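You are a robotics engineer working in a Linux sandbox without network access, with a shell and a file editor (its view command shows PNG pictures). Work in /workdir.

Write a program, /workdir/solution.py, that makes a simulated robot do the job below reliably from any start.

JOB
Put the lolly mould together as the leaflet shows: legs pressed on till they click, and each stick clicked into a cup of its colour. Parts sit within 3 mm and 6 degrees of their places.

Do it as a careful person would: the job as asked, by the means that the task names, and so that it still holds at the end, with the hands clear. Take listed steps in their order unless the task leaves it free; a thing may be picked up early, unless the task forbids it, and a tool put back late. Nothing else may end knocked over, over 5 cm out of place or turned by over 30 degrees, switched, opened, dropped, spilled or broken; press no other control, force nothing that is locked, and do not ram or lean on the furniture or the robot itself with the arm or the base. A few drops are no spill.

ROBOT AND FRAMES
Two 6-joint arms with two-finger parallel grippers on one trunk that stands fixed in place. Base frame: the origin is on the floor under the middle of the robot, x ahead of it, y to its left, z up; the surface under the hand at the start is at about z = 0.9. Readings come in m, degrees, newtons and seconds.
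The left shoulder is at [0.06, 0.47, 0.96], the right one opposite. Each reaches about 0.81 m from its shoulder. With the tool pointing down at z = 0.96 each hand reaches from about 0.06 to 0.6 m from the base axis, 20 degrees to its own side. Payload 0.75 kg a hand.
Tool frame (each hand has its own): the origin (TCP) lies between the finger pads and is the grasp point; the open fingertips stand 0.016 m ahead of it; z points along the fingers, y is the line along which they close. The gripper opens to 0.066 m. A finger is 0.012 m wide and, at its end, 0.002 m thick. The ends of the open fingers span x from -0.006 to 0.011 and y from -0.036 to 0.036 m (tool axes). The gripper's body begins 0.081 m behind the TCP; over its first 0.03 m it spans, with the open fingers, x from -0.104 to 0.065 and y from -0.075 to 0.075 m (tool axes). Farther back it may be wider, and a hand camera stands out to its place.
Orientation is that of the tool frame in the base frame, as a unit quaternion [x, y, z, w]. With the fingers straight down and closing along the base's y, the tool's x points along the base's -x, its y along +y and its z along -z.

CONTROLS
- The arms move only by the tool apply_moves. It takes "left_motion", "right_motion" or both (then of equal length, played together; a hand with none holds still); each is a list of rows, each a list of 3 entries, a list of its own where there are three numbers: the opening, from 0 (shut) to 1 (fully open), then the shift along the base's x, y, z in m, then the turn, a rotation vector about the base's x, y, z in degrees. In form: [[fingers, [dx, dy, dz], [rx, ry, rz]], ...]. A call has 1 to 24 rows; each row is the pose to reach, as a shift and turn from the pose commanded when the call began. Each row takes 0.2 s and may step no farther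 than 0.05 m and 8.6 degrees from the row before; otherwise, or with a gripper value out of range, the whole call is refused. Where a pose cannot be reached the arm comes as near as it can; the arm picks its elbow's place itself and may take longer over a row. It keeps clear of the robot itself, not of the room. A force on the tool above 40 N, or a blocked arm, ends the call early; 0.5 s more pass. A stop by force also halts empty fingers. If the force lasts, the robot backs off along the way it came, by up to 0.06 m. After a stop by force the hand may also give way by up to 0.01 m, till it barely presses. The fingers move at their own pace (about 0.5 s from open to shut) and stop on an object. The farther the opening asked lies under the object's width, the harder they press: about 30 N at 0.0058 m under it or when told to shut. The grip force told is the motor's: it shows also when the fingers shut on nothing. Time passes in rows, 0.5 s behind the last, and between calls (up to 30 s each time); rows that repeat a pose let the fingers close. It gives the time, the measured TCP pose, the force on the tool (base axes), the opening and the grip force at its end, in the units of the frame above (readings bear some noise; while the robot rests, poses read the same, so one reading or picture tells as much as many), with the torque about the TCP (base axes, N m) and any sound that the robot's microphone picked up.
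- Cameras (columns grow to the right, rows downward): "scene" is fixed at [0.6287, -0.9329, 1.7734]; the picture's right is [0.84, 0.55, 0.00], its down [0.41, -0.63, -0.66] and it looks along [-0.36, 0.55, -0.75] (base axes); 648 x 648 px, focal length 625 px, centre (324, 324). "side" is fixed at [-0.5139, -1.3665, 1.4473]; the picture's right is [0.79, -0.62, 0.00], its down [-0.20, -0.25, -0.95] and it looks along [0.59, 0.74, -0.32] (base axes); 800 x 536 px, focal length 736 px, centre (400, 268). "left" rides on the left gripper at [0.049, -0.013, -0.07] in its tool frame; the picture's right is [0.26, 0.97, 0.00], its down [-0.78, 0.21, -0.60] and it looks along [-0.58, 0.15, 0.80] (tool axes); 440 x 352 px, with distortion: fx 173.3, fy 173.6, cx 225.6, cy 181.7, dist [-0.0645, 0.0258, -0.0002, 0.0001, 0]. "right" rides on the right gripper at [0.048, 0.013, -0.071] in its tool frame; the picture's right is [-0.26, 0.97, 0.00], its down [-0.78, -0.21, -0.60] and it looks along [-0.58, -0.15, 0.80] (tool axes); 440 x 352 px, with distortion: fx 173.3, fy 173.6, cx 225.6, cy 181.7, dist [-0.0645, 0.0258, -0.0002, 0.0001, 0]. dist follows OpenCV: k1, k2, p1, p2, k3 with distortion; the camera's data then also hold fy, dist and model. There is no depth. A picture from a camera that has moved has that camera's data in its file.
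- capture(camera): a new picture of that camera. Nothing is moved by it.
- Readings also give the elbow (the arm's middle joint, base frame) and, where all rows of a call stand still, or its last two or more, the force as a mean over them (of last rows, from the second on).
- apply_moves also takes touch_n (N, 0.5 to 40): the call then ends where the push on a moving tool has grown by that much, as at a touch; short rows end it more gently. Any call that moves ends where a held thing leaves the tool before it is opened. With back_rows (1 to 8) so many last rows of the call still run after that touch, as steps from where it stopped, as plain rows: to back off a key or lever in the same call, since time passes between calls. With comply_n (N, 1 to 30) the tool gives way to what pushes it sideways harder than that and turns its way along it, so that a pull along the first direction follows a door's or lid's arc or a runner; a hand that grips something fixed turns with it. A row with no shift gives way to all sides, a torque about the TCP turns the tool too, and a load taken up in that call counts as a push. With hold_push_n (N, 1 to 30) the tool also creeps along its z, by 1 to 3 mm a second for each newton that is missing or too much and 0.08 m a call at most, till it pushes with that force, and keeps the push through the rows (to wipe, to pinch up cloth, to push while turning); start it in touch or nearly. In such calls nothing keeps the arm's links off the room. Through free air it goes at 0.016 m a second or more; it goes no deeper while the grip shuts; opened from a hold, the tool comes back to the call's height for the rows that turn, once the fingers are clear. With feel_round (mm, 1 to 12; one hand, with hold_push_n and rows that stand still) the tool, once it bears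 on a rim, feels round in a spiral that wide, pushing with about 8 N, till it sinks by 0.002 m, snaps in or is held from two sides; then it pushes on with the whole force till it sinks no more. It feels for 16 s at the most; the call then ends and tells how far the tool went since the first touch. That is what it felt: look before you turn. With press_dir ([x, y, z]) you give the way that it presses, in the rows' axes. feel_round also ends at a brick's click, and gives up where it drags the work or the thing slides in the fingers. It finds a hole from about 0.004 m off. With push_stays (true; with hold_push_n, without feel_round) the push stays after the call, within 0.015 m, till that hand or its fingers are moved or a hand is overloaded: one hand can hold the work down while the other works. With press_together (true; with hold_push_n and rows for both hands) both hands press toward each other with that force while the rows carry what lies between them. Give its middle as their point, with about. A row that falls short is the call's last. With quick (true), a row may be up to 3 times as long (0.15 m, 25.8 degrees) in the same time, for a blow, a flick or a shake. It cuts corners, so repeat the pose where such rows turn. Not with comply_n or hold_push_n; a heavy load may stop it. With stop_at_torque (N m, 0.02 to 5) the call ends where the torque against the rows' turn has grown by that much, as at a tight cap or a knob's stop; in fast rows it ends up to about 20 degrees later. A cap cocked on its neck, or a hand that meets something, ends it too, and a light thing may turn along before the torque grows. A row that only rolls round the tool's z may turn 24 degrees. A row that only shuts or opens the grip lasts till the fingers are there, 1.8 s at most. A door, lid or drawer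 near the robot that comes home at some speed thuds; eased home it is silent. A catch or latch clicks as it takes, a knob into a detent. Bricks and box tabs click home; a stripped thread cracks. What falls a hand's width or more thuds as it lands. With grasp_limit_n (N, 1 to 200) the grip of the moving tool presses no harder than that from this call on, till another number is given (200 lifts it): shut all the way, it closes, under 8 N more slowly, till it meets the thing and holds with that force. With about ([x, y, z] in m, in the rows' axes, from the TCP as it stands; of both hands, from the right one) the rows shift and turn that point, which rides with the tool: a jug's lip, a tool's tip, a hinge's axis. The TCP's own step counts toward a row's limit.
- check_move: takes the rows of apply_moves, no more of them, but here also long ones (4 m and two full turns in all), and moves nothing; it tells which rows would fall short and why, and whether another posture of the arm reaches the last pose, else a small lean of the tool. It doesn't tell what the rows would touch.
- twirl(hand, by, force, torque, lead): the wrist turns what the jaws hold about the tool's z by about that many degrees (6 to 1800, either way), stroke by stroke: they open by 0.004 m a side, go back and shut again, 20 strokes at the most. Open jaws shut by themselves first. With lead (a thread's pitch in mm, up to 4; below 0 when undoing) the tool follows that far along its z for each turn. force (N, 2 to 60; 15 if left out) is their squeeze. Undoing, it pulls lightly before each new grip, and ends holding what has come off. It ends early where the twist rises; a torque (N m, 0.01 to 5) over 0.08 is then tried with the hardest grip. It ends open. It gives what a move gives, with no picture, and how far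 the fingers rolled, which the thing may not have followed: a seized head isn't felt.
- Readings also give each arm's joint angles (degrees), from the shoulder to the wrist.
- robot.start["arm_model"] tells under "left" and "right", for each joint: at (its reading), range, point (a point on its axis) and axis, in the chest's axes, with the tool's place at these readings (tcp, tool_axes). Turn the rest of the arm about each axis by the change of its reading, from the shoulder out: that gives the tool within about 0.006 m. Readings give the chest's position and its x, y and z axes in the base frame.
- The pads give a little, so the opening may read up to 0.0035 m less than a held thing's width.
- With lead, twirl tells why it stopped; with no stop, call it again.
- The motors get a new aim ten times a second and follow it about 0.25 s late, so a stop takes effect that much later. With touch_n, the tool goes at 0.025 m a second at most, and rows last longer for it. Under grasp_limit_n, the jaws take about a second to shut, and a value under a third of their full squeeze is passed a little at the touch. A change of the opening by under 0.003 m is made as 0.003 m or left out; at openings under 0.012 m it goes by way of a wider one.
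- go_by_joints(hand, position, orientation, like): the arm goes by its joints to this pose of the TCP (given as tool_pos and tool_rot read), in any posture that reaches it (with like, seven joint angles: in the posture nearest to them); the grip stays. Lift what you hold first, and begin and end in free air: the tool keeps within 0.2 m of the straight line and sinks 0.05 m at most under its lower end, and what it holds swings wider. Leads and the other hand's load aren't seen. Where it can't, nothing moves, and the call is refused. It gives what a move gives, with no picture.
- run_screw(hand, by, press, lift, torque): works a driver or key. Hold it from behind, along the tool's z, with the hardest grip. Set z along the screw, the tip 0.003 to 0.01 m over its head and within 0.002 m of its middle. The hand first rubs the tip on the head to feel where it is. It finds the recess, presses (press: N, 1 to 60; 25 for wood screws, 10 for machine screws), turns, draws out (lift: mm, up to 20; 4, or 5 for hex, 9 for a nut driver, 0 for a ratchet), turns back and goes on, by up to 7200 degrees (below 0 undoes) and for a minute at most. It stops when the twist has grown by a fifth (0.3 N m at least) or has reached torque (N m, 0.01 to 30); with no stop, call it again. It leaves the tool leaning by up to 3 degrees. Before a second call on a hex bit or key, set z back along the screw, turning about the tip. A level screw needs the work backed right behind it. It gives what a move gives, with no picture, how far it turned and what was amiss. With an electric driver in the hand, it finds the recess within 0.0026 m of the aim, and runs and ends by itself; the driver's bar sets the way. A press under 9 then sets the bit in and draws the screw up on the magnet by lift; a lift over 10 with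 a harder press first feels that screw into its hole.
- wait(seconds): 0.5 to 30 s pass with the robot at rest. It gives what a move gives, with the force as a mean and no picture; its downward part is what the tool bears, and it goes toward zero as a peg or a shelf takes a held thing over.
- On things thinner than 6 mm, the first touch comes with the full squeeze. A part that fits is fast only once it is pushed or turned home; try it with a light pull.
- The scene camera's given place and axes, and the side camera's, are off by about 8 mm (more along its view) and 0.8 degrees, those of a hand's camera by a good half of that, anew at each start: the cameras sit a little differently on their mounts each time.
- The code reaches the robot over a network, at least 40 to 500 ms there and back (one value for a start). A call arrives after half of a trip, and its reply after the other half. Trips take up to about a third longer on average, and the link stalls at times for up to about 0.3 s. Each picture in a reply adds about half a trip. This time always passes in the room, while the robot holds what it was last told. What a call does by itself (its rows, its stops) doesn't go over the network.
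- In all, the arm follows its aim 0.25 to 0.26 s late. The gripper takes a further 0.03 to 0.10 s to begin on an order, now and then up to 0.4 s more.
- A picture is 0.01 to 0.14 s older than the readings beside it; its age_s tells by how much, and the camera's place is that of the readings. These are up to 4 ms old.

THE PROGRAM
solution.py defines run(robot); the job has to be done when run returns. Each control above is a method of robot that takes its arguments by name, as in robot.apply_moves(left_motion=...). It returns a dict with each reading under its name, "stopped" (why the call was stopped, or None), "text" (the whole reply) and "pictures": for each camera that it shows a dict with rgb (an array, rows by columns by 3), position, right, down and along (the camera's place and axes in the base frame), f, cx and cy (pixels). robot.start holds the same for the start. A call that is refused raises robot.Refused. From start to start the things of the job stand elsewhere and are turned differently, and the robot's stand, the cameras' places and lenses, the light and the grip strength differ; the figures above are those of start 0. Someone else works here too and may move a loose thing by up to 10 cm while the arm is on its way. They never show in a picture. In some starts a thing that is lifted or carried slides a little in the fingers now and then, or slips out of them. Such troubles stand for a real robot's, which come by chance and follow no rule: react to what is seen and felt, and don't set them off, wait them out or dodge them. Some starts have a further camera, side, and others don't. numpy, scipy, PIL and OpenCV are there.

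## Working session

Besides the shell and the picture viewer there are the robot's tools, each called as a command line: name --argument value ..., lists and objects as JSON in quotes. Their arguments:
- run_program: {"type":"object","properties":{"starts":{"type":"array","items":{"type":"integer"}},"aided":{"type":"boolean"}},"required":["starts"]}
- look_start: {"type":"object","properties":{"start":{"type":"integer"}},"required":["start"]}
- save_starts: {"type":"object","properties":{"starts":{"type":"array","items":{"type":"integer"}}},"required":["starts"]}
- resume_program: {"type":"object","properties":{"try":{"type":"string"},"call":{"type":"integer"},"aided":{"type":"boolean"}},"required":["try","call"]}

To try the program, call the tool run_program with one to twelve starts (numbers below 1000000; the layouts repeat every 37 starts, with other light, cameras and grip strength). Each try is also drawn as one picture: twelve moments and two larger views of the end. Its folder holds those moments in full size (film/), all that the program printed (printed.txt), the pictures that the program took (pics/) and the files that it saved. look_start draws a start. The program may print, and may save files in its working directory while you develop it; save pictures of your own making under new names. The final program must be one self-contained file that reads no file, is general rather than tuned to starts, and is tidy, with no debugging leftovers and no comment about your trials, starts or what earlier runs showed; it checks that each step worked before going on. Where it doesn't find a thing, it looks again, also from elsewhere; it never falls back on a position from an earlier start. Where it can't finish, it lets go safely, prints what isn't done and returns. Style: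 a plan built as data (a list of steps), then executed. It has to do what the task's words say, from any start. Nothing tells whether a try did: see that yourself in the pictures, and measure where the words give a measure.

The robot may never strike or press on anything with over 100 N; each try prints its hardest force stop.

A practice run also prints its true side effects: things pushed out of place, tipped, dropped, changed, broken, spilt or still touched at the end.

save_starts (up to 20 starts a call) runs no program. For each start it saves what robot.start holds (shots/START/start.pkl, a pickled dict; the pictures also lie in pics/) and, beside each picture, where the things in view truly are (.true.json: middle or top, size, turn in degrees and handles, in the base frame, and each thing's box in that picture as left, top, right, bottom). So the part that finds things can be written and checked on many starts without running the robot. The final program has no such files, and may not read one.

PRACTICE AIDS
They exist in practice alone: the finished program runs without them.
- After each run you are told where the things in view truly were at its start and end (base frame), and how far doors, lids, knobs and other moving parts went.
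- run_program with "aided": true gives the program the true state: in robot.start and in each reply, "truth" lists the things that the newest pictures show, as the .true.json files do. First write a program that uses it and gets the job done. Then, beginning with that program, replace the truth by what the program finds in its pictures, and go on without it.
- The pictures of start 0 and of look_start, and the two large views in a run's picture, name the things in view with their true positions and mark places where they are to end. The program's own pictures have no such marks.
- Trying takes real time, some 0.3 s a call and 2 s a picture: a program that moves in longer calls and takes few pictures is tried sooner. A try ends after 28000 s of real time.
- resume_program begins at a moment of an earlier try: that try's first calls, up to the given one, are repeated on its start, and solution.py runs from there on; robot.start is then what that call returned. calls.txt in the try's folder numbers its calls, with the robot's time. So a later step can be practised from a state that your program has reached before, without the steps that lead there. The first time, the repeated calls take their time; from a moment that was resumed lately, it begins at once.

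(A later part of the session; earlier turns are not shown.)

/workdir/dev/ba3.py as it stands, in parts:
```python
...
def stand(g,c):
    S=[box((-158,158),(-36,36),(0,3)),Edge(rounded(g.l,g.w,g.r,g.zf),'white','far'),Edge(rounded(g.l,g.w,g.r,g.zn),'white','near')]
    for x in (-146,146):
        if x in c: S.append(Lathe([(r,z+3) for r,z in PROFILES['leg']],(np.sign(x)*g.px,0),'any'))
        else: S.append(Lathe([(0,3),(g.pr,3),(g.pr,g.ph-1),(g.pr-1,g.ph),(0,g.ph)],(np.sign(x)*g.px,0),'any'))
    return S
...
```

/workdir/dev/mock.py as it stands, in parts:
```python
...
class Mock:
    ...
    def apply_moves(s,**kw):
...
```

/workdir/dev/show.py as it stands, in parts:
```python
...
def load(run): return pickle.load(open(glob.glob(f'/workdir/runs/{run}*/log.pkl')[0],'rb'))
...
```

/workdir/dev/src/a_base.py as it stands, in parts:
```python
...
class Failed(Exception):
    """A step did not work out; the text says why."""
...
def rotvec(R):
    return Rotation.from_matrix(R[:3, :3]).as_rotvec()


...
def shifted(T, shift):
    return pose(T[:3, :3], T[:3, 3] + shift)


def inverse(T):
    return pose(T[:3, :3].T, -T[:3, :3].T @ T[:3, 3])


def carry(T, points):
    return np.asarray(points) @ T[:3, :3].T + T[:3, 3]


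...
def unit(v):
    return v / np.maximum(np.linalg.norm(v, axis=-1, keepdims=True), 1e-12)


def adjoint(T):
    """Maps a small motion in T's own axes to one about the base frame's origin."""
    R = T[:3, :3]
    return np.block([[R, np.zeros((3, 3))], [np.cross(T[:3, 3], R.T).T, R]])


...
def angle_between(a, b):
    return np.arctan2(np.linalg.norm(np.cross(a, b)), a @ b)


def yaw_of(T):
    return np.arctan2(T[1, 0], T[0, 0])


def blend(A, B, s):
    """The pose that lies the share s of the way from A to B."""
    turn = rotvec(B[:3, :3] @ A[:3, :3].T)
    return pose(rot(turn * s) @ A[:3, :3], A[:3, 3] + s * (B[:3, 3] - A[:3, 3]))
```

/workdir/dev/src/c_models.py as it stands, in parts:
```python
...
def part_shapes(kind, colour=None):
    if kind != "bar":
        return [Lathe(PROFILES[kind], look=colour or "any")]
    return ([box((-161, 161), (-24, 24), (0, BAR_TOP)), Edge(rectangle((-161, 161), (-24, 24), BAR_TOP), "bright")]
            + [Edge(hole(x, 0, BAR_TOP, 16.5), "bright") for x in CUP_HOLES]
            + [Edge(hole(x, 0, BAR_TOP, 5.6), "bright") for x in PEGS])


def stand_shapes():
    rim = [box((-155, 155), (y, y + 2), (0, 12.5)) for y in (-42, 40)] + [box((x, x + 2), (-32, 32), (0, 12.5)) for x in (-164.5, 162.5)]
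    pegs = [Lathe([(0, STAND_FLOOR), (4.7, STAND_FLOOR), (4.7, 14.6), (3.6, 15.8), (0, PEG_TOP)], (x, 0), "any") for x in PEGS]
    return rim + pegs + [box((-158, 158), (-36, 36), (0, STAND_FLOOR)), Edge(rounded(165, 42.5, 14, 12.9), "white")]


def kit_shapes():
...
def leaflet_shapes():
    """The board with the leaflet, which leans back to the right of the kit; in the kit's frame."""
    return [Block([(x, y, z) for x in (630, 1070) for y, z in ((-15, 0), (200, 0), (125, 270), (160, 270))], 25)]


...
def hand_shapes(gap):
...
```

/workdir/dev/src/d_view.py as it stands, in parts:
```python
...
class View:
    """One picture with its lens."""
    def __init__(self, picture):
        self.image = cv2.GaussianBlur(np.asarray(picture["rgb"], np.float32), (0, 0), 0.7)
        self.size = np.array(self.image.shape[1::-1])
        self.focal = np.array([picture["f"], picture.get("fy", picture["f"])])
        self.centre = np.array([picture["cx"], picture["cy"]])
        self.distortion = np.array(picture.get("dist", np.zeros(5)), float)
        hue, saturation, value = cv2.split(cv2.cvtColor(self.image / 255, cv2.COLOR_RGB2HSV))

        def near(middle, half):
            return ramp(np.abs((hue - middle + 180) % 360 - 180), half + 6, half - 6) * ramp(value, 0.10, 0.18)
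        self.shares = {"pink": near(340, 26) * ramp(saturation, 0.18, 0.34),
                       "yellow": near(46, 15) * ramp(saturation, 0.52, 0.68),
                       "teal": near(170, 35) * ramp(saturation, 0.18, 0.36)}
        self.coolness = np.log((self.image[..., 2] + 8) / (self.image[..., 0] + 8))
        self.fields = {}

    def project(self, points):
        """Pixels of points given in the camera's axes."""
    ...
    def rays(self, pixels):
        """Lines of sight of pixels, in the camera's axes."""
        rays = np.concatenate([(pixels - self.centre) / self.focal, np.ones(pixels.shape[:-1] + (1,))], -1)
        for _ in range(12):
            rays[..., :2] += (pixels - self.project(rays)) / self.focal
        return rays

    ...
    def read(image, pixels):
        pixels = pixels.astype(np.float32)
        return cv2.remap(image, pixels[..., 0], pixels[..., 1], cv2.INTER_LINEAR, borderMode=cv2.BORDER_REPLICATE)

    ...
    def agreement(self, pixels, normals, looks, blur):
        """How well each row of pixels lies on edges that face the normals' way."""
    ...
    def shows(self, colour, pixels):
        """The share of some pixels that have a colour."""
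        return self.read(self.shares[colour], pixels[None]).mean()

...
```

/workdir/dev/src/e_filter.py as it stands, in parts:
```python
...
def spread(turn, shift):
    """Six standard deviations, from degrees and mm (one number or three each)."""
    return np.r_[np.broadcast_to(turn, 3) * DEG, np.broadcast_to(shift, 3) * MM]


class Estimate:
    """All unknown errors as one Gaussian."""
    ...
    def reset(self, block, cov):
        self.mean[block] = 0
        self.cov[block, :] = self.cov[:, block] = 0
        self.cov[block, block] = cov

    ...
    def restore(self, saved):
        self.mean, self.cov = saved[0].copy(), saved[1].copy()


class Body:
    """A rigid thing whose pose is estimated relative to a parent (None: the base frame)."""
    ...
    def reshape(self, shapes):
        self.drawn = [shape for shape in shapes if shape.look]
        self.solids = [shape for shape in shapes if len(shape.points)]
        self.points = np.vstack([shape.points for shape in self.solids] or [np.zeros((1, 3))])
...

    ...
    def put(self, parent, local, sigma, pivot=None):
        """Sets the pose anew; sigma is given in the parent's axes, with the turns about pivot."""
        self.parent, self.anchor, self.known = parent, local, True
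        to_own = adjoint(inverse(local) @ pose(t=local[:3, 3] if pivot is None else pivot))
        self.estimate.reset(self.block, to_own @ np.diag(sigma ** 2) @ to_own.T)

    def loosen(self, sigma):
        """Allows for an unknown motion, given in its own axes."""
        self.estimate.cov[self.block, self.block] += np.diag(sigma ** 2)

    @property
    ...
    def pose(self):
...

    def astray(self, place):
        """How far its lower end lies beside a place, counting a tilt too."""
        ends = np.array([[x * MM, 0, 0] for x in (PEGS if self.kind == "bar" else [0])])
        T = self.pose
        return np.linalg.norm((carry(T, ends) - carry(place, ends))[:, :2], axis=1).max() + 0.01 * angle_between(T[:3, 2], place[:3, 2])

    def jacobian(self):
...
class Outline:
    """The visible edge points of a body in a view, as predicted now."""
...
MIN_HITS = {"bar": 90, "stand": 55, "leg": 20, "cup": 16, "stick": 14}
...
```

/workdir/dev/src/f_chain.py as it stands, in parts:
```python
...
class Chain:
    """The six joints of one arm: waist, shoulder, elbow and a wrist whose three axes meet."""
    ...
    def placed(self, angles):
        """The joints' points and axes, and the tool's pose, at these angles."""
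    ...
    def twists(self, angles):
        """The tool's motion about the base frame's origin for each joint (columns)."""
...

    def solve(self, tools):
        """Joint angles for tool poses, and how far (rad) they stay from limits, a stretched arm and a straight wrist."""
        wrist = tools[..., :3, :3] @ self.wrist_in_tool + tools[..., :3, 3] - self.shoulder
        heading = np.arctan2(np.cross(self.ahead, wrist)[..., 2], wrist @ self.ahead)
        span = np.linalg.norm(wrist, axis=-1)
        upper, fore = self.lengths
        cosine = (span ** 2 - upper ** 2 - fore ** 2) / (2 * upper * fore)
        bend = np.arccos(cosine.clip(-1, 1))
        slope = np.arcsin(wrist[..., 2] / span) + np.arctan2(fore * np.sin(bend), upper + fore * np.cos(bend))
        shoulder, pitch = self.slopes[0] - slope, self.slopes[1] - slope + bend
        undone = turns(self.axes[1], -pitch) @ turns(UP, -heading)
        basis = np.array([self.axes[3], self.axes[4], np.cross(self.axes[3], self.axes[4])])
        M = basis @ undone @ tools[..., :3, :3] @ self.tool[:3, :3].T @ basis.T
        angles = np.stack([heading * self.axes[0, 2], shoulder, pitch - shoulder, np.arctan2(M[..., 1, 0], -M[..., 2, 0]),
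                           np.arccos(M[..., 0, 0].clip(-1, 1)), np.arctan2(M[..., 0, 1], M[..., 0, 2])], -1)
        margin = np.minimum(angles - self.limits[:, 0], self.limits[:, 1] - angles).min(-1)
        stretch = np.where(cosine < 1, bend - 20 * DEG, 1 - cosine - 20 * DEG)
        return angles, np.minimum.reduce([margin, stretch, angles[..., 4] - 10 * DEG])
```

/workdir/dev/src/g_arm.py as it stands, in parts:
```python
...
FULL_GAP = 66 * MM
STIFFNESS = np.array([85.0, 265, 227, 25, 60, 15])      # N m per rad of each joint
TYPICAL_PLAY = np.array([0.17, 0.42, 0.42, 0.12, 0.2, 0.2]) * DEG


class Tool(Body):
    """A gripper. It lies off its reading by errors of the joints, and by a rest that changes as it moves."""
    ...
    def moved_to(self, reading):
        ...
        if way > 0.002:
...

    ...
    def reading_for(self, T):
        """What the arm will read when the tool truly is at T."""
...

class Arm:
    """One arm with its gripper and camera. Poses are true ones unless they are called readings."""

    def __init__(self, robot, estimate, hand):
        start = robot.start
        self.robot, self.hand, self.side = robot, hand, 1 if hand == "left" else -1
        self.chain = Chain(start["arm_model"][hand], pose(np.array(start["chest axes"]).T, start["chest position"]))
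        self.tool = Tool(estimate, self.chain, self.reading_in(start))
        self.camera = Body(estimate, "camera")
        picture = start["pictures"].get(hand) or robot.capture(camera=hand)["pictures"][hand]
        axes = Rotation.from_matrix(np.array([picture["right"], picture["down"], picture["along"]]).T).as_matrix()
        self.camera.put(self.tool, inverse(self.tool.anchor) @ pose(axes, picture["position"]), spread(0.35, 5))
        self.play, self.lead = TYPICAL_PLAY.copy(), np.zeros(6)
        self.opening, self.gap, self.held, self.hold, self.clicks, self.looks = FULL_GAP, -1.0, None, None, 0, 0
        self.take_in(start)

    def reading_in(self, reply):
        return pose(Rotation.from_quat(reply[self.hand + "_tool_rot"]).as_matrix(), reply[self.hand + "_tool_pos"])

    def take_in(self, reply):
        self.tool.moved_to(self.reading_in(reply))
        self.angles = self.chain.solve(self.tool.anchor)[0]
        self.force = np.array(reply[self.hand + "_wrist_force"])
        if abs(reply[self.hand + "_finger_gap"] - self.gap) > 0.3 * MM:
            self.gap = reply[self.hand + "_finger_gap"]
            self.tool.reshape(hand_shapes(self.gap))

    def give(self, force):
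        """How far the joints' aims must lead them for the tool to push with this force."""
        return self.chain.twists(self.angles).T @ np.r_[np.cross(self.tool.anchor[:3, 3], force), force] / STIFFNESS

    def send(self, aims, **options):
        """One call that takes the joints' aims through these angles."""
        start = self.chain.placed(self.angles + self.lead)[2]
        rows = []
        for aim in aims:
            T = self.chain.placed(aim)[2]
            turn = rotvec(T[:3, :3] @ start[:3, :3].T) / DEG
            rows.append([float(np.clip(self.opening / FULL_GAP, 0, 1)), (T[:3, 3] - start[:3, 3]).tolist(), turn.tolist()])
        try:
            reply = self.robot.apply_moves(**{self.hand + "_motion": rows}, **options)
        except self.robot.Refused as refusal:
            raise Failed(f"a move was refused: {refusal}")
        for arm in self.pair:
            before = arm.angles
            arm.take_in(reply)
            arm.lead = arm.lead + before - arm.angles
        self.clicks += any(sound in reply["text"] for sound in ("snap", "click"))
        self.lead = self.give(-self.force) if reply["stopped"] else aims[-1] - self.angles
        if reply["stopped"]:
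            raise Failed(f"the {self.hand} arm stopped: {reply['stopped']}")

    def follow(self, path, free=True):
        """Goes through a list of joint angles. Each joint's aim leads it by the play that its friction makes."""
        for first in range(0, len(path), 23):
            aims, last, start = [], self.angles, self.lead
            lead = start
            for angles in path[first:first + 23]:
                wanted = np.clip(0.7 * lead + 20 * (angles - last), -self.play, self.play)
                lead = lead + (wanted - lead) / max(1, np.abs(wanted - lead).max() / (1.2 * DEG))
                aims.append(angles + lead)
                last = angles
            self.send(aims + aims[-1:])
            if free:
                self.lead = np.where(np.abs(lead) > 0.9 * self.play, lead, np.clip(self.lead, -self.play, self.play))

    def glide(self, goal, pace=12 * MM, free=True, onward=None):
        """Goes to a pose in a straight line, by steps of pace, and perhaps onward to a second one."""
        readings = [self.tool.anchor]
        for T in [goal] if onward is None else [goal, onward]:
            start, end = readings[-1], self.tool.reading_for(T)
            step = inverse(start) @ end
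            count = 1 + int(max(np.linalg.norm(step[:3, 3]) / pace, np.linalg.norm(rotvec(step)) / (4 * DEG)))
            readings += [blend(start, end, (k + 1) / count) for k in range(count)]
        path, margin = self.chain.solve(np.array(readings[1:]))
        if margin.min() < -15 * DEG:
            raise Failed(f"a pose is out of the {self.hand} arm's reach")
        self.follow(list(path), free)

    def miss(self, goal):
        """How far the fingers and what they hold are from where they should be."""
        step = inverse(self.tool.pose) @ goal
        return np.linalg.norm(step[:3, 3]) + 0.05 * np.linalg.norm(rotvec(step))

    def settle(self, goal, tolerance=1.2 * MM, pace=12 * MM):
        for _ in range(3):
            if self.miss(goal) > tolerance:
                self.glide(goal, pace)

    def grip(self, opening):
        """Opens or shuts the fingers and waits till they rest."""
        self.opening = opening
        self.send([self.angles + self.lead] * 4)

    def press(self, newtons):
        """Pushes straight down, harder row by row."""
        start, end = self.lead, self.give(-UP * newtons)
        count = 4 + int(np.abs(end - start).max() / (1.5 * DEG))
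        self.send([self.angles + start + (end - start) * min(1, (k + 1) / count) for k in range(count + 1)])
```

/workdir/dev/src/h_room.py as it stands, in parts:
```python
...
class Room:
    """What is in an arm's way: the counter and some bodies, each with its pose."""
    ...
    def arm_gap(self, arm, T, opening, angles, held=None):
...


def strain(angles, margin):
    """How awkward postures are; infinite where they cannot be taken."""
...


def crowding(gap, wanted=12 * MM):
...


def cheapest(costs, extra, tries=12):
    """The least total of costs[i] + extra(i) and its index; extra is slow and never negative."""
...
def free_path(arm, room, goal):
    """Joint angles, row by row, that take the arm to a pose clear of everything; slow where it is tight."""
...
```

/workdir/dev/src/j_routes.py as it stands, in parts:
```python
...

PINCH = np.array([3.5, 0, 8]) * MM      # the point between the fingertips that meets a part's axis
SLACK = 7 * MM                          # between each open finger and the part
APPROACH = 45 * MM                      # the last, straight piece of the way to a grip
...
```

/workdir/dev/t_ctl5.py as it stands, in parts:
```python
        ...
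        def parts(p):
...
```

```bash
cd /workdir/dev; cp -r src ../v/src_005; python3 - <<'E'
def sub(p,pairs):
    s=open(p).read()
    for a,b in pairs:
        assert a in s,(p,a)
        s=s.replace(a,b)
    open(p,'w').write(s)
sub('src/f_chain.py',[('''    def solve(self, tools):''','''    def load(self, angles):
        """The torques (N m) that the arm's own weight puts on its joints."""
        points, axes, tool = self.placed(angles)
        weights = [(5.4, points[2], 2), (5.4, points[4], 3), (3.9, carry(tool, [0, 0, -0.12]), 6)]
        return sum(newtons * np.cross(axes, point - points)[:, 2] * (np.arange(6) < borne_by) for newtons, point, borne_by in weights)

    def solve(self, tools):''')])
sub('src/e_filter.py',[('''    def loosen(self, sigma):
        """Allows for an unknown motion, given in its own axes."""
        self.estimate.cov[self.block, self.block] += np.diag(sigma ** 2)
''','''    def loosen(self, sigma, pivot=None):
        """Allows for an unknown motion; sigma is given as for put."""
        self.estimate.cov[self.block, self.block] += self.covariance(self.local, sigma, pivot)

    @staticmethod
    def covariance(local, sigma, pivot):
        to_own = adjoint(inverse(local) @ pose(t=local[:3, 3] if pivot is None else pivot))
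        return to_own @ np.diag(sigma ** 2) @ to_own.T
'''),('''        to_own = adjoint(inverse(local) @ pose(t=local[:3, 3] if pivot is None else pivot))
        self.estimate.reset(self.block, to_own @ np.diag(sigma ** 2) @ to_own.T)
''','''        self.estimate.reset(self.block, self.covariance(local, sigma, pivot))
'''),('''    def astray(self, place):
        """How far its lower end lies beside a place, counting a tilt too."""
        ends = np.array([[x * MM, 0, 0] for x in (PEGS if self.kind == "bar" else [0])])
        T = self.pose
        return np.linalg.norm((carry(T, ends) - carry(place, ends))[:, :2], axis=1).max() + 0.01 * angle_between(T[:3, 2], place[:3, 2])
''','''    def off(self, place):
        """How far its lower end (the bar: its worse end) lies beside and above a place, and how much it tilts."""
        ends = np.array([[x * MM, 0, 0] for x in (PEGS if self.kind == "bar" else [0])])
        T = self.pose
        gaps = carry(T, ends) - carry(place, ends)
        return np.linalg.norm(gaps[:, :2], axis=1).max(), gaps[:, 2].max(), angle_between(T[:3, 2], place[:3, 2])
''')])
s=open('src/g_arm.py').read()
s=s.replace('''TYPICAL_PLAY = np.array([0.17, 0.42, 0.42, 0.12, 0.2, 0.2]) * DEG
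''','''PLAY = np.array([0.26, 0.15, 0.12, 0.12, 0.14, 0.26]) * DEG     # how far a joint trails its aim through friction
PLAY_PER_LOAD = np.array([0, 0.12, 0.12, 0, 0, 0]) * DEG        # and how much more for each N m that it bears
PINCH = np.array([3.5, 0, 8]) * MM                      # the point between the fingertips that meets a part's axis
''')
s=s[:s.index('class Arm:')]+'''class Arm:
    """One arm with its gripper and camera. Poses are true ones unless they are called readings."""

    def __init__(self, robot, estimate, hand):
        start = robot.start
        self.robot, self.hand, self.side = robot, hand, 1 if hand == "left" else -1
        self.chain = Chain(start["arm_model"][hand], pose(np.array(start["chest axes"]).T, start["chest position"]))
        self.tool = Tool(estimate, self.chain, self.reading_in(start))
        self.camera = Body(estimate, "camera")
        picture = start["pictures"].get(hand) or robot.capture(camera=hand)["pictures"][hand]
        axes = Rotation.from_matrix(np.array([picture["right"], picture["down"], picture["along"]]).T).as_matrix()
        self.camera.put(self.tool, inverse(self.tool.anchor) @ pose(axes, picture["position"]), spread(0.35, 5))
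        self.backdrop = np.asarray(picture["rgb"])      # the brightest of its pictures, till the fingers are found in it
        self.lead, self.opening, self.gap, self.clicks = np.zeros(6), FULL_GAP, -1.0, 0
        self.held, self.hold = None, None
        self.take_in(start)

    def reading_in(self, reply):
        return pose(Rotation.from_quat(reply[self.hand + "_tool_rot"]).as_matrix(), reply[self.hand + "_tool_pos"])

    def take_in(self, reply):
        self.tool.moved_to(self.reading_in(reply))
        self.angles = self.chain.solve(self.tool.anchor)[0]
        self.force = np.array(reply[self.hand + "_wrist_force"])
        if abs(reply[self.hand + "_finger_gap"] - self.gap) > 0.3 * MM:
            self.gap = reply[self.hand + "_finger_gap"]
            self.tool.reshape(hand_shapes(self.gap))

    def capture(self):
        """A new picture. The first ones also tell where the camera sits, by the open fingers in them."""
        picture = self.robot.capture(camera=self.hand)["pictures"][self.hand]
        if self.backdrop is not None and self.gap > FULL_GAP - 1.5 * MM:
            self.backdrop = np.maximum(self.backdrop, picture["rgb"])
            if fit(View(dict(picture, rgb=self.backdrop)), self.camera, self.tool, [], 40):
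                self.backdrop = None
        return View(picture)

    def send(self, aims):
        """One call that takes the joints' aims through these angles, raised by what the arm sags."""
        start, *poses = [self.chain.placed(aim + self.chain.load(aim) / STIFFNESS)[2] for aim in [self.angles + self.lead] + aims]
        rows = [[float(np.clip(self.opening / FULL_GAP, 0, 1)), (T[:3, 3] - start[:3, 3]).tolist(),
                 (rotvec(T[:3, :3] @ start[:3, :3].T) / DEG).tolist()] for T in poses]
        try:
            reply = self.robot.apply_moves(**{self.hand + "_motion": rows})
        except self.robot.Refused as refusal:
            raise Failed(f"a move was refused: {refusal}")
        for arm in self.pair:
            before = arm.angles
            arm.take_in(reply)
            arm.lead = arm.lead + before - arm.angles
        self.clicks += any("heard" in line and ("snap" in line or "click" in line) for line in reply["text"].splitlines())
        self.lead = np.zeros(6) if reply["stopped"] else aims[-1] - self.angles
        if reply["stopped"]:
            raise Failed(f"the {self.hand} arm stopped: {reply['stopped']}")
        if any(arm.held and arm.gap < 1.5 * MM for arm in self.pair):
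            raise Failed("a part has slipped out of the fingers")

    def follow(self, path, free=True):
        """Goes through a list of joint angles. Each joint's aim leads it by the play that its friction makes."""
        for first in range(0, len(path), 23):
            aims, last, lead = [], self.angles, self.lead
            for angles in path[first:first + 23]:
                play = PLAY + PLAY_PER_LOAD * np.abs(self.chain.load(angles))
                wanted = np.clip(0.7 * lead + 20 * (angles - last), -play, play)
                lead = lead + (wanted - lead) / max(1, np.abs(wanted - lead).max() / (1.2 * DEG))
                aims.append(angles + lead)
                last = angles
            self.send(aims + aims[-1:])
            if free:
                self.lead = np.clip(0.4 * lead + 0.6 * self.lead, -play, play)

    def glide(self, *goals, pace=12 * MM, free=True):
        """Goes through poses in straight lines, by steps of pace. Not free: it may meet something."""
        readings = [self.tool.anchor]
        for goal in goals:
            start, end = readings[-1], self.tool.reading_for(goal)
            step = inverse(start) @ end
            count = 1 + int(max(np.linalg.norm(step[:3, 3]) / pace, np.linalg.norm(rotvec(step)) / (4 * DEG)))
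            readings += [blend(start, end, (k + 1) / count) for k in range(count)]
        path, margin = self.chain.solve(np.array(readings[1:]))
        if margin.min() < -15 * DEG:
            raise Failed(f"a pose is out of the {self.hand} arm's reach")
        self.follow(list(path), free)

    def miss(self, goal):
        """How far the fingers and what they hold are from where they should be."""
        step = inverse(self.tool.pose) @ goal
        return np.linalg.norm(step[:3, 3]) + 0.05 * np.linalg.norm(rotvec(step))

    def settle(self, goal, tolerance):
        """Makes up for a miss, unless the hand rests on something."""
        for _ in range(2):
            if self.miss(goal) > tolerance and self.force[2] < 7:
                self.glide(goal)

    def grip(self, opening):
        """Opens or shuts the fingers and waits till they rest."""
        self.opening = opening
        self.send([self.angles + self.lead] * 4)

    def press(self, newtons):
        """Pushes straight down, harder row by row."""
        force = -UP * newtons
        start, end = self.lead, self.chain.twists(self.angles).T @ np.r_[np.cross(self.tool.anchor[:3, 3], force), force] / STIFFNESS
        count = 2 + int(np.abs(end - start).max() / (1.5 * DEG))
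        self.send([self.angles + start + (end - start) * min(1, (k + 1) / count) for k in range(count + 1)])
'''
open('src/g_arm.py','w').write(s)
sub('src/j_routes.py',[('''PINCH = np.array([3.5, 0, 8]) * MM      # the point between the fingertips that meets a part's axis
''','')])
E
cat > src/i_world.py <<'E'


# ---------------------------------------------------------------- finding things

DOWN = pose(np.diag([-1.0, 1.0, -1.0]))

# The two rims (r, z in mm) on which a round part lies when it is on its side.
RIMS = {"cup": [((10.1, 3.6), (17.8, 64.6))], "leg": [((12, 4.8), (9.1, SHOULDER))],
        "stick": [((19.4, 55.2), (7.5, 91.8)), ((3.3, 1.5), (19.4, DISC))]}

# Where to look for parts, in the kit's frame (mm), and the part of the counter where they may be.
LOOKOUTS = [(60, 70), (-90, 70), (320, 20), (20, 190), (480, 40), (420, 170), (250, 130), (120, -30), (-100, -30),
            (-120, 190), (150, 170), (570, 150), (550, -20), (-230, 60)]
WORK_AREA = ((-320, -130), (700, 300))

# How far a thing may have moved unseen: as a rule, and now and then. Slides are in the tool's axes.
SLIDES = [spread([0.1, 0.3, 0.1], [0.3, 0.05, 0.3]), spread([1.5, 8, 1.5], [5, 0.5, 5]), spread([3, 20, 3], [8, 1, 8])]
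NUDGES = [spread(0.1, [0.2, 0.2, 0.1]), spread([3, 3, 8], [7, 7, 2])]
DRAGS = [spread([0, 0, 0.05], [0.2, 0.2, 0]), spread([0, 0, 1.5], [5, 5, 0])]


def leaning(heading, lean):
    """The tool's turn with its fingers leaning from straight down toward a heading."""
    return at(yaw=heading) @ pose(rot([0, -lean, 0])) @ DOWN


def tipped(kind, tilt):
    """A round part with its top tipped toward x and its middle over the origin, touching the ground."""
    R = rot([0, tilt, 0])
    lowest = min(z * np.cos(tilt) - r * np.sin(tilt) for r, z in PROFILES[kind]) * MM
    return pose(R, -(R @ [0, 0, 45 * MM]) * [1, 1, 0] - lowest * UP)


def lying(kind):
    return [tipped(kind, np.pi / 2 - np.arctan2(r1 - r0, z1 - z0)) for (r0, z0), (r1, z1) in RIMS[kind]]


def rest_poses(kind, propped=False):
    """The ways in which a part can rest at the origin: on a level surface, or propped against something."""
    if kind == "bar":
        return [at(yaw=yaw * DEG) for yaw in range(-180, 0, 5)]
    if propped:
        return [at(yaw=yaw) @ tipped(kind, tilt) for tilt in np.arange(0, 181, 18) * DEG
                for yaw in np.linspace(0, 2 * np.pi, 1 + int(20 * np.sin(tilt)), endpoint=False)]
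    return [np.eye(4)] * (kind != "stick") + [at(yaw=yaw * DEG) @ T for T in lying(kind) for yaw in range(0, 360, 15)]


def grid(xs, ys, step):
    return np.array([(x, y, 0.0) for x in np.arange(xs[0], xs[1] + step / 2, step) for y in np.arange(ys[0], ys[1] + step / 2, step)])


class World:
    """The robot's picture of its work, and the looking that keeps it true."""

    def __init__(self, robot):
        self.estimate = Estimate()
        self.arms = self.left, self.right = [Arm(robot, self.estimate, hand) for hand in HANDS]
        self.left.pair = self.right.pair = self.arms
        self.kit = Body(self.estimate, "kit", kit_shapes())
        self.leaflet = Body(self.estimate, "leaflet", leaflet_shapes())
        self.stand = Body(self.estimate, "stand", stand_shapes())
        kinds = [("bar", None), ("leg", None), ("leg", None)] + [(k, c) for k in ("stick", "cup") for c in COLOURS * 2]
        self.parts = [Body(self.estimate, kind, part_shapes(kind, colour), colour) for kind, colour in kinds]
        self.bar = self.parts[0]
        self.seated = set()
        self.lost = {}          # things that are to be looked for, each with the point where it last was

    def bodies(self):
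        return [body for body in [self.left.tool, self.right.tool, self.kit, self.leaflet, self.stand] + self.parts if body.known]

    def room(self, *without):
        return Room([(body, body.pose) for body in self.bodies() if body not in without])

    def other(self, arm):
        return self.right if arm is self.left else self.left

    def lose(self, body):
        self.lost[body] = carry(body.pose, body.middle)
        body.known = False

    def ground(self, point):
        """The height of what a thing would rest on at this point."""
        x, y, _ = carry(inverse(self.kit.pose), point) / MM
        if abs(x) < 210 and -31 < y < 153:
            return TABLE + (KIT_TOP if y > 31 else KIT_PLATE) * MM
        x, y, _ = np.abs(carry(inverse(self.stand.pose), point) / MM)
        return TABLE + (STAND_FLOOR * MM if self.stand.known and x < 165 and y < 42 else 0)

    # ------------------------------------------------------------ getting about

    def travel(self, arm, goal):
        if arm.miss(goal) > 2 * MM:
            arm.follow(free_path(arm, self.room(arm.tool, arm.held), goal))
            if arm.held:
                arm.held.loosen(spread([0.3, 2, 0.3], [1.5, 0.2, 1.5]), PINCH)

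    def park(self, arm):
        if arm.side * arm.tool.pose[1, 3] < 0.28 or arm.tool.pose[2, 3] < TABLE + 0.2:
            self.travel(arm, at(0.27, 0.33 * arm.side, TABLE + 0.24) @ leaning(-0.5 * arm.side, 0.15))

    def make_way(self, arm, point):
        """Takes the other arm away if it is near a point where this one is to work."""
        other = self.other(arm)
        if np.linalg.norm((other.tool.pose[:3, 3] - point)[:2]) < 0.3 or other.side * (other.tool.pose[1, 3] - point[1]) < 0.1:
            self.park(other)

    def viewpoint(self, arm, point, distance, slant=0):
        """A free pose from which the camera has the point ahead of the fingers, which lean by about slant."""
        radial = np.arctan2(*(point - arm.chain.shoulder)[1::-1])
        options = list(product(radial * np.array([0, 0.5, 1, 1.4]), np.arange(-10, 56, 13) * DEG, (1, 1.2, 1.45)))
        sight = unit(np.array([-0.15, 0.05 * arm.side, 1]))
        tools = np.array([at(*point) @ leaning(heading, lean) @ at(*(-arm.camera.local[:3, 3] - sight * distance * scale))
                          for heading, lean, scale in options])
        angles, margin = arm.chain.solve(tools)
        costs = strain(angles, margin) + [(heading - radial * bool(slant)) ** 2 + ((lean - slant) / (25 * DEG)) ** 2 + 8 * (scale - 1)
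                                          for heading, lean, scale in options]
        room = self.room(arm.tool, arm.held)
        _, i = cheapest(costs, lambda i: crowding(room.arm_gap(arm, tools[i], FULL_GAP, angles[i], arm.held), 40 * MM), 40)
        return None if i is None else tools[i]

    def inspect(self, arm, point, distance=0.24):
        """Goes to look at a point; gives the picture, or None if there is no place to look from."""
        self.make_way(arm, point)
        goal = self.viewpoint(arm, point, distance)
        if goal is None:
            return None
        if not arm.held:
            arm.opening = FULL_GAP
        self.travel(arm, goal)
        return self.look(arm)

    # ------------------------------------------------------------ single pictures

    def fit(self, view, arm, body, limit=30):
        return fit(view, arm.camera, body, self.bodies(), limit)

    def track(self, view, arm, body):
        """Lays a body on a picture, allowing for ever larger motions till it suits well; keeps the best fit."""
        mover, slacks, pivot = body, NUDGES, carry(body.local, body.middle)
        if isinstance(body.parent, Tool):
            slacks, pivot = SLIDES, PINCH
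        elif body is self.stand or body in self.seated:
            mover, slacks, pivot = self.stand, DRAGS, None
        start = kept = self.estimate.saved()
        best = None
        for level, sigma in enumerate(slacks):
            self.estimate.restore(start)
            mover.loosen(sigma, pivot)
            result = self.fit(view, arm, body, 30 + 15 * level)
            if best is None or result and result.hits > 24 and result.merit > (best.merit if best else 0) + 6 + result.count / 12:
                best, kept = result, self.estimate.saved()
            if best.count < 24 or best and best.score > 0.85 and best.surprise < 3.5:
                break
        self.estimate.restore(kept)
        view.fits[body] = best
        return best

    def look(self, arm, *parts):
        """Takes a picture and lays on it the large things, which tell where the camera is, the held part and some others."""
        view = arm.capture()
        large = [body for body in (self.bar, self.stand, self.kit) if body.known and not isinstance(body.parent, Tool)]
        large.sort(key=lambda body: -Outline(view, arm.camera, body, self.bodies()).count)
        for body in large + [arm.held] + list(parts):
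            if body is self.kit or body is self.bar and body.parent is self.kit and body not in parts:
                view.fits[body] = self.fit(view, arm, body)
            elif body and body not in view.fits:
                self.track(view, arm, body)
        return view

    def search(self, view, arm, body, seeds, span, sigma):
        """Looks for a body round some poses, up to span away on the level. Leaves it where it suits best."""
        before, saved = (body.parent, body.anchor, body.known), self.estimate.saved()
        screens, ranked = [self.left.tool, self.right.tool], []
        for seed in seeds:
            body.put(None, seed, sigma)
            outline = Outline(view, arm.camera, body, screens, spacing=4)
            if outline.count >= 12:
                some = slice(None, None, max(1, outline.count // 50))
                shifts = grid((-span, span), (-span, span), 2 * np.linalg.norm(seed[:3, 3] - arm.camera.pose[:3, 3]) / view.focal[0])
                pixels = view.project(carry(outline.to_camera, outline.points[some] + shifts[:, None]))
                scores = view.agreement(pixels, outline.normals[some], outline.looks[some], 1.2) * outline.count / (outline.count + 15)
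                ranked.append((scores.max(), shifted(seed, shifts[scores.argmax()])))
        best = (0, None)
        for _, T in sorted(ranked, key=lambda pair: -pair[0])[:6 + len(seeds) // 40]:
            self.estimate.restore(saved)
            body.put(None, T, sigma, pivot=carry(T, body.middle))
            result = self.fit(view, arm, body, limit=8)
            if result and result.score > 0.72 and result.hits >= MIN_HITS[body.kind] and result.merit > best[0]:
                best = (result.merit, (T, self.estimate.saved()))
        body.parent, body.anchor, body.known = (None, best[1][0], True) if best[1] else before
        self.estimate.restore(best[1][1] if best[1] else saved)
        return best[1] is not None

    def search_near(self, view, arm, part, points, span, propped=False):
        """Looks for a loose part round some points, in each way that it can rest."""
        places = [at(point[0], point[1], self.ground(point)) for point in points]
        seeds = [place @ rest for place in places for rest in rest_poses(part.kind, propped)]
        sigma = spread(8, [15, 15, 12]) if propped else spread([2.5, 2.5, 8], [15, 15, 1.5])
        return self.search(view, arm, part, seeds, span, sigma)

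    def fill_kit(self, view, arm):
        """Notes which parts stand in the kit's own places."""
        places = [("leg", at(x * MM, y * MM, KIT_PLATE * MM)) for x, y in KIT_LEGS]
        places += [(kind, at(x * MM, y * MM, KIT_SOCKET * MM)) for kind, y in KIT_ROWS.items() for x in KIT_SLOTS]
        for kind, place in places:
            T = self.kit.pose @ place
            if any(part.known and np.linalg.norm(part.pose[:3, 3] - T[:3, 3]) < 15 * MM for part in self.parts):
                continue
            pixels = view.project(carry(inverse(arm.camera.pose) @ T, np.outer(np.linspace(55, 75, 5) * MM, UP)))
            colour = None if kind == "leg" else max(COLOURS, key=lambda c: view.shows(c, pixels))
            part = next((p for p in self.parts if not p.known and (p.kind, p.colour) == (kind, colour)), None)
            if part:
                saved = self.estimate.saved()
                part.put(self.kit, place, spread(0.7, [0.5, 0.5, 0.3]))
                result = self.fit(view, arm, part)
                if not result or result.hits < MIN_HITS[kind]:
                    part.known = False
                    self.estimate.restore(saved)

    def blobs(self, view, arm, colour):
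        """Points of the work area over which the picture shows this colour where no known part explains it."""
        mask = np.uint8(view.shares[colour] > 0.5)
        for part in self.parts:
            seen = carry(inverse(arm.camera.pose) @ part.pose, part.points)
            if part.known and part.colour == colour and seen[:, 2].min() > 0.01:
                hull = cv2.convexHull(np.int32(view.project(seen)))
                cv2.polylines(cv2.fillConvexPoly(mask, hull, 0), [hull], True, 0, 5)
        _, _, stats, middles = cv2.connectedComponentsWithStats(mask)
        eye, points = arm.camera.pose[:3, 3], []
        for area, middle in sorted(zip(stats[1:, cv2.CC_STAT_AREA], middles[1:]), key=lambda pair: -pair[0])[:8]:
            ray = arm.camera.pose[:3, :3] @ view.rays(middle)
            depth = (TABLE + 30 * MM - eye[2]) / min(ray[2], -1e-3)
            local = carry(inverse(self.kit.pose), eye + ray * depth)[:2] / MM
            if area * (depth / view.focal[0] / MM) ** 2 > 250 and (local > WORK_AREA[0]).all() and (local < WORK_AREA[1]).all():
                points.append(eye + ray * depth)
        return points

    def scan(self, view, arm, focus, propped=False):
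        """Looks through a picture for the missing parts: the coloured ones anywhere, the white ones round its focus."""
        self.fill_kit(view, arm)
        for colour in COLOURS:
            for point in self.blobs(view, arm, colour):
                missing = {part.kind: part for part in self.parts if not part.known and part.colour == colour}
                any(self.search_near(view, arm, missing[kind], [point], 30 * MM, propped) for kind in sorted(missing))
        for part in self.parts:
            if not part.known and not part.colour and focus is not None:
                self.search_near(view, arm, part, focus + grid((-0.08, 0.08), (-0.08, 0.08), 0.08), 42 * MM, propped and part is self.bar)

    # ------------------------------------------------------------ looking round

    def find_large(self, arm, body, middle, height):
        """Finds the bar or the stand, which lie across the robot's front, somewhere round a point."""
        for dx, dy in ((0, 0), (0.08, 0), (-0.05, 0.08), (-0.05, -0.08), (0.12, 0.08), (0.12, -0.08)):
            point = np.array([middle[0] + dx, middle[1] + dy, TABLE])
            view = self.inspect(arm, point, 0.32)
            seeds = [at(x, y, height, yaw * DEG) for x, y, _ in grid((-0.1, 0.1), (-0.08, 0.08), 0.1) + point
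                     for yaw in range(-126, -53, 4)]
            if view and self.search(view, arm, body, seeds, 0.055, spread([0.1, 0.1, 4], [20, 20, 0.3])):
                return view
        raise Failed(f"the {body} was not found")

    def survey(self):
        """Finds the kit, by the bar that lies in it, then the stand and the parts."""
        if not self.kit.known:
            view = self.find_large(self.left, self.bar, (0.37, 0.17), TABLE + KIT_BED * MM)
            self.kit.put(None, at(*self.bar.pose[:2, 3], TABLE, yaw_of(self.bar.pose)), spread([0.05, 0.05, 4], [20, 20, 0.2]))
            self.bar.put(self.kit, at(z=KIT_BED * MM), spread([0.1, 0.1, 0.2], [1, 0.7, 0.2]))
            self.leaflet.put(self.kit, np.eye(4), spread(0, 0))
            self.fit(view, self.left, self.bar, limit=6)
            self.fit(view, self.left, self.kit)
            self.scan(view, self.left, None)
        if not self.stand.known:
            middle = self.lost.pop(self.stand, carry(self.kit.pose, [0.41, 0.05, 0]))
            self.scan(self.find_large(self.right, self.stand, middle, TABLE), self.right, None)
            self.gather(self.parts, LOOKOUTS)
        for part in list(self.lost):
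            x, y, _ = carry(inverse(self.kit.pose), self.lost.pop(part)) / MM
            around = [(x + dx, y + dy) for dx, dy in ((0, 0), (-80, 0), (80, 0), (0, 80), (0, -70))]
            self.gather([part], around + sorted(LOOKOUTS, key=lambda spot: np.hypot(spot[0] - x, spot[1] - y)), propped=True)

    def gather(self, parts, lookouts, propped=False):
        """Looks from place after place till these parts are known."""
        for x, y in lookouts:
            if all(part.known for part in parts):
                return
            arm, point = self.left if x < 220 else self.right, carry(self.kit.pose, [x * MM, y * MM, 0.03])
            view = self.inspect(arm, point)
            if view:
                self.scan(view, arm, point)
                if propped:
                    self.scan(view, arm, point, propped)
E
python3 - <<'E'
p='/workdir/dev/src/d_view.py'; s=open(p).read()
s=s.replace("        self.fields = {}\n","        self.fields, self.fits = {}, {}\n"); open(p,'w').write(s)
E
```

```text
(no output)
```

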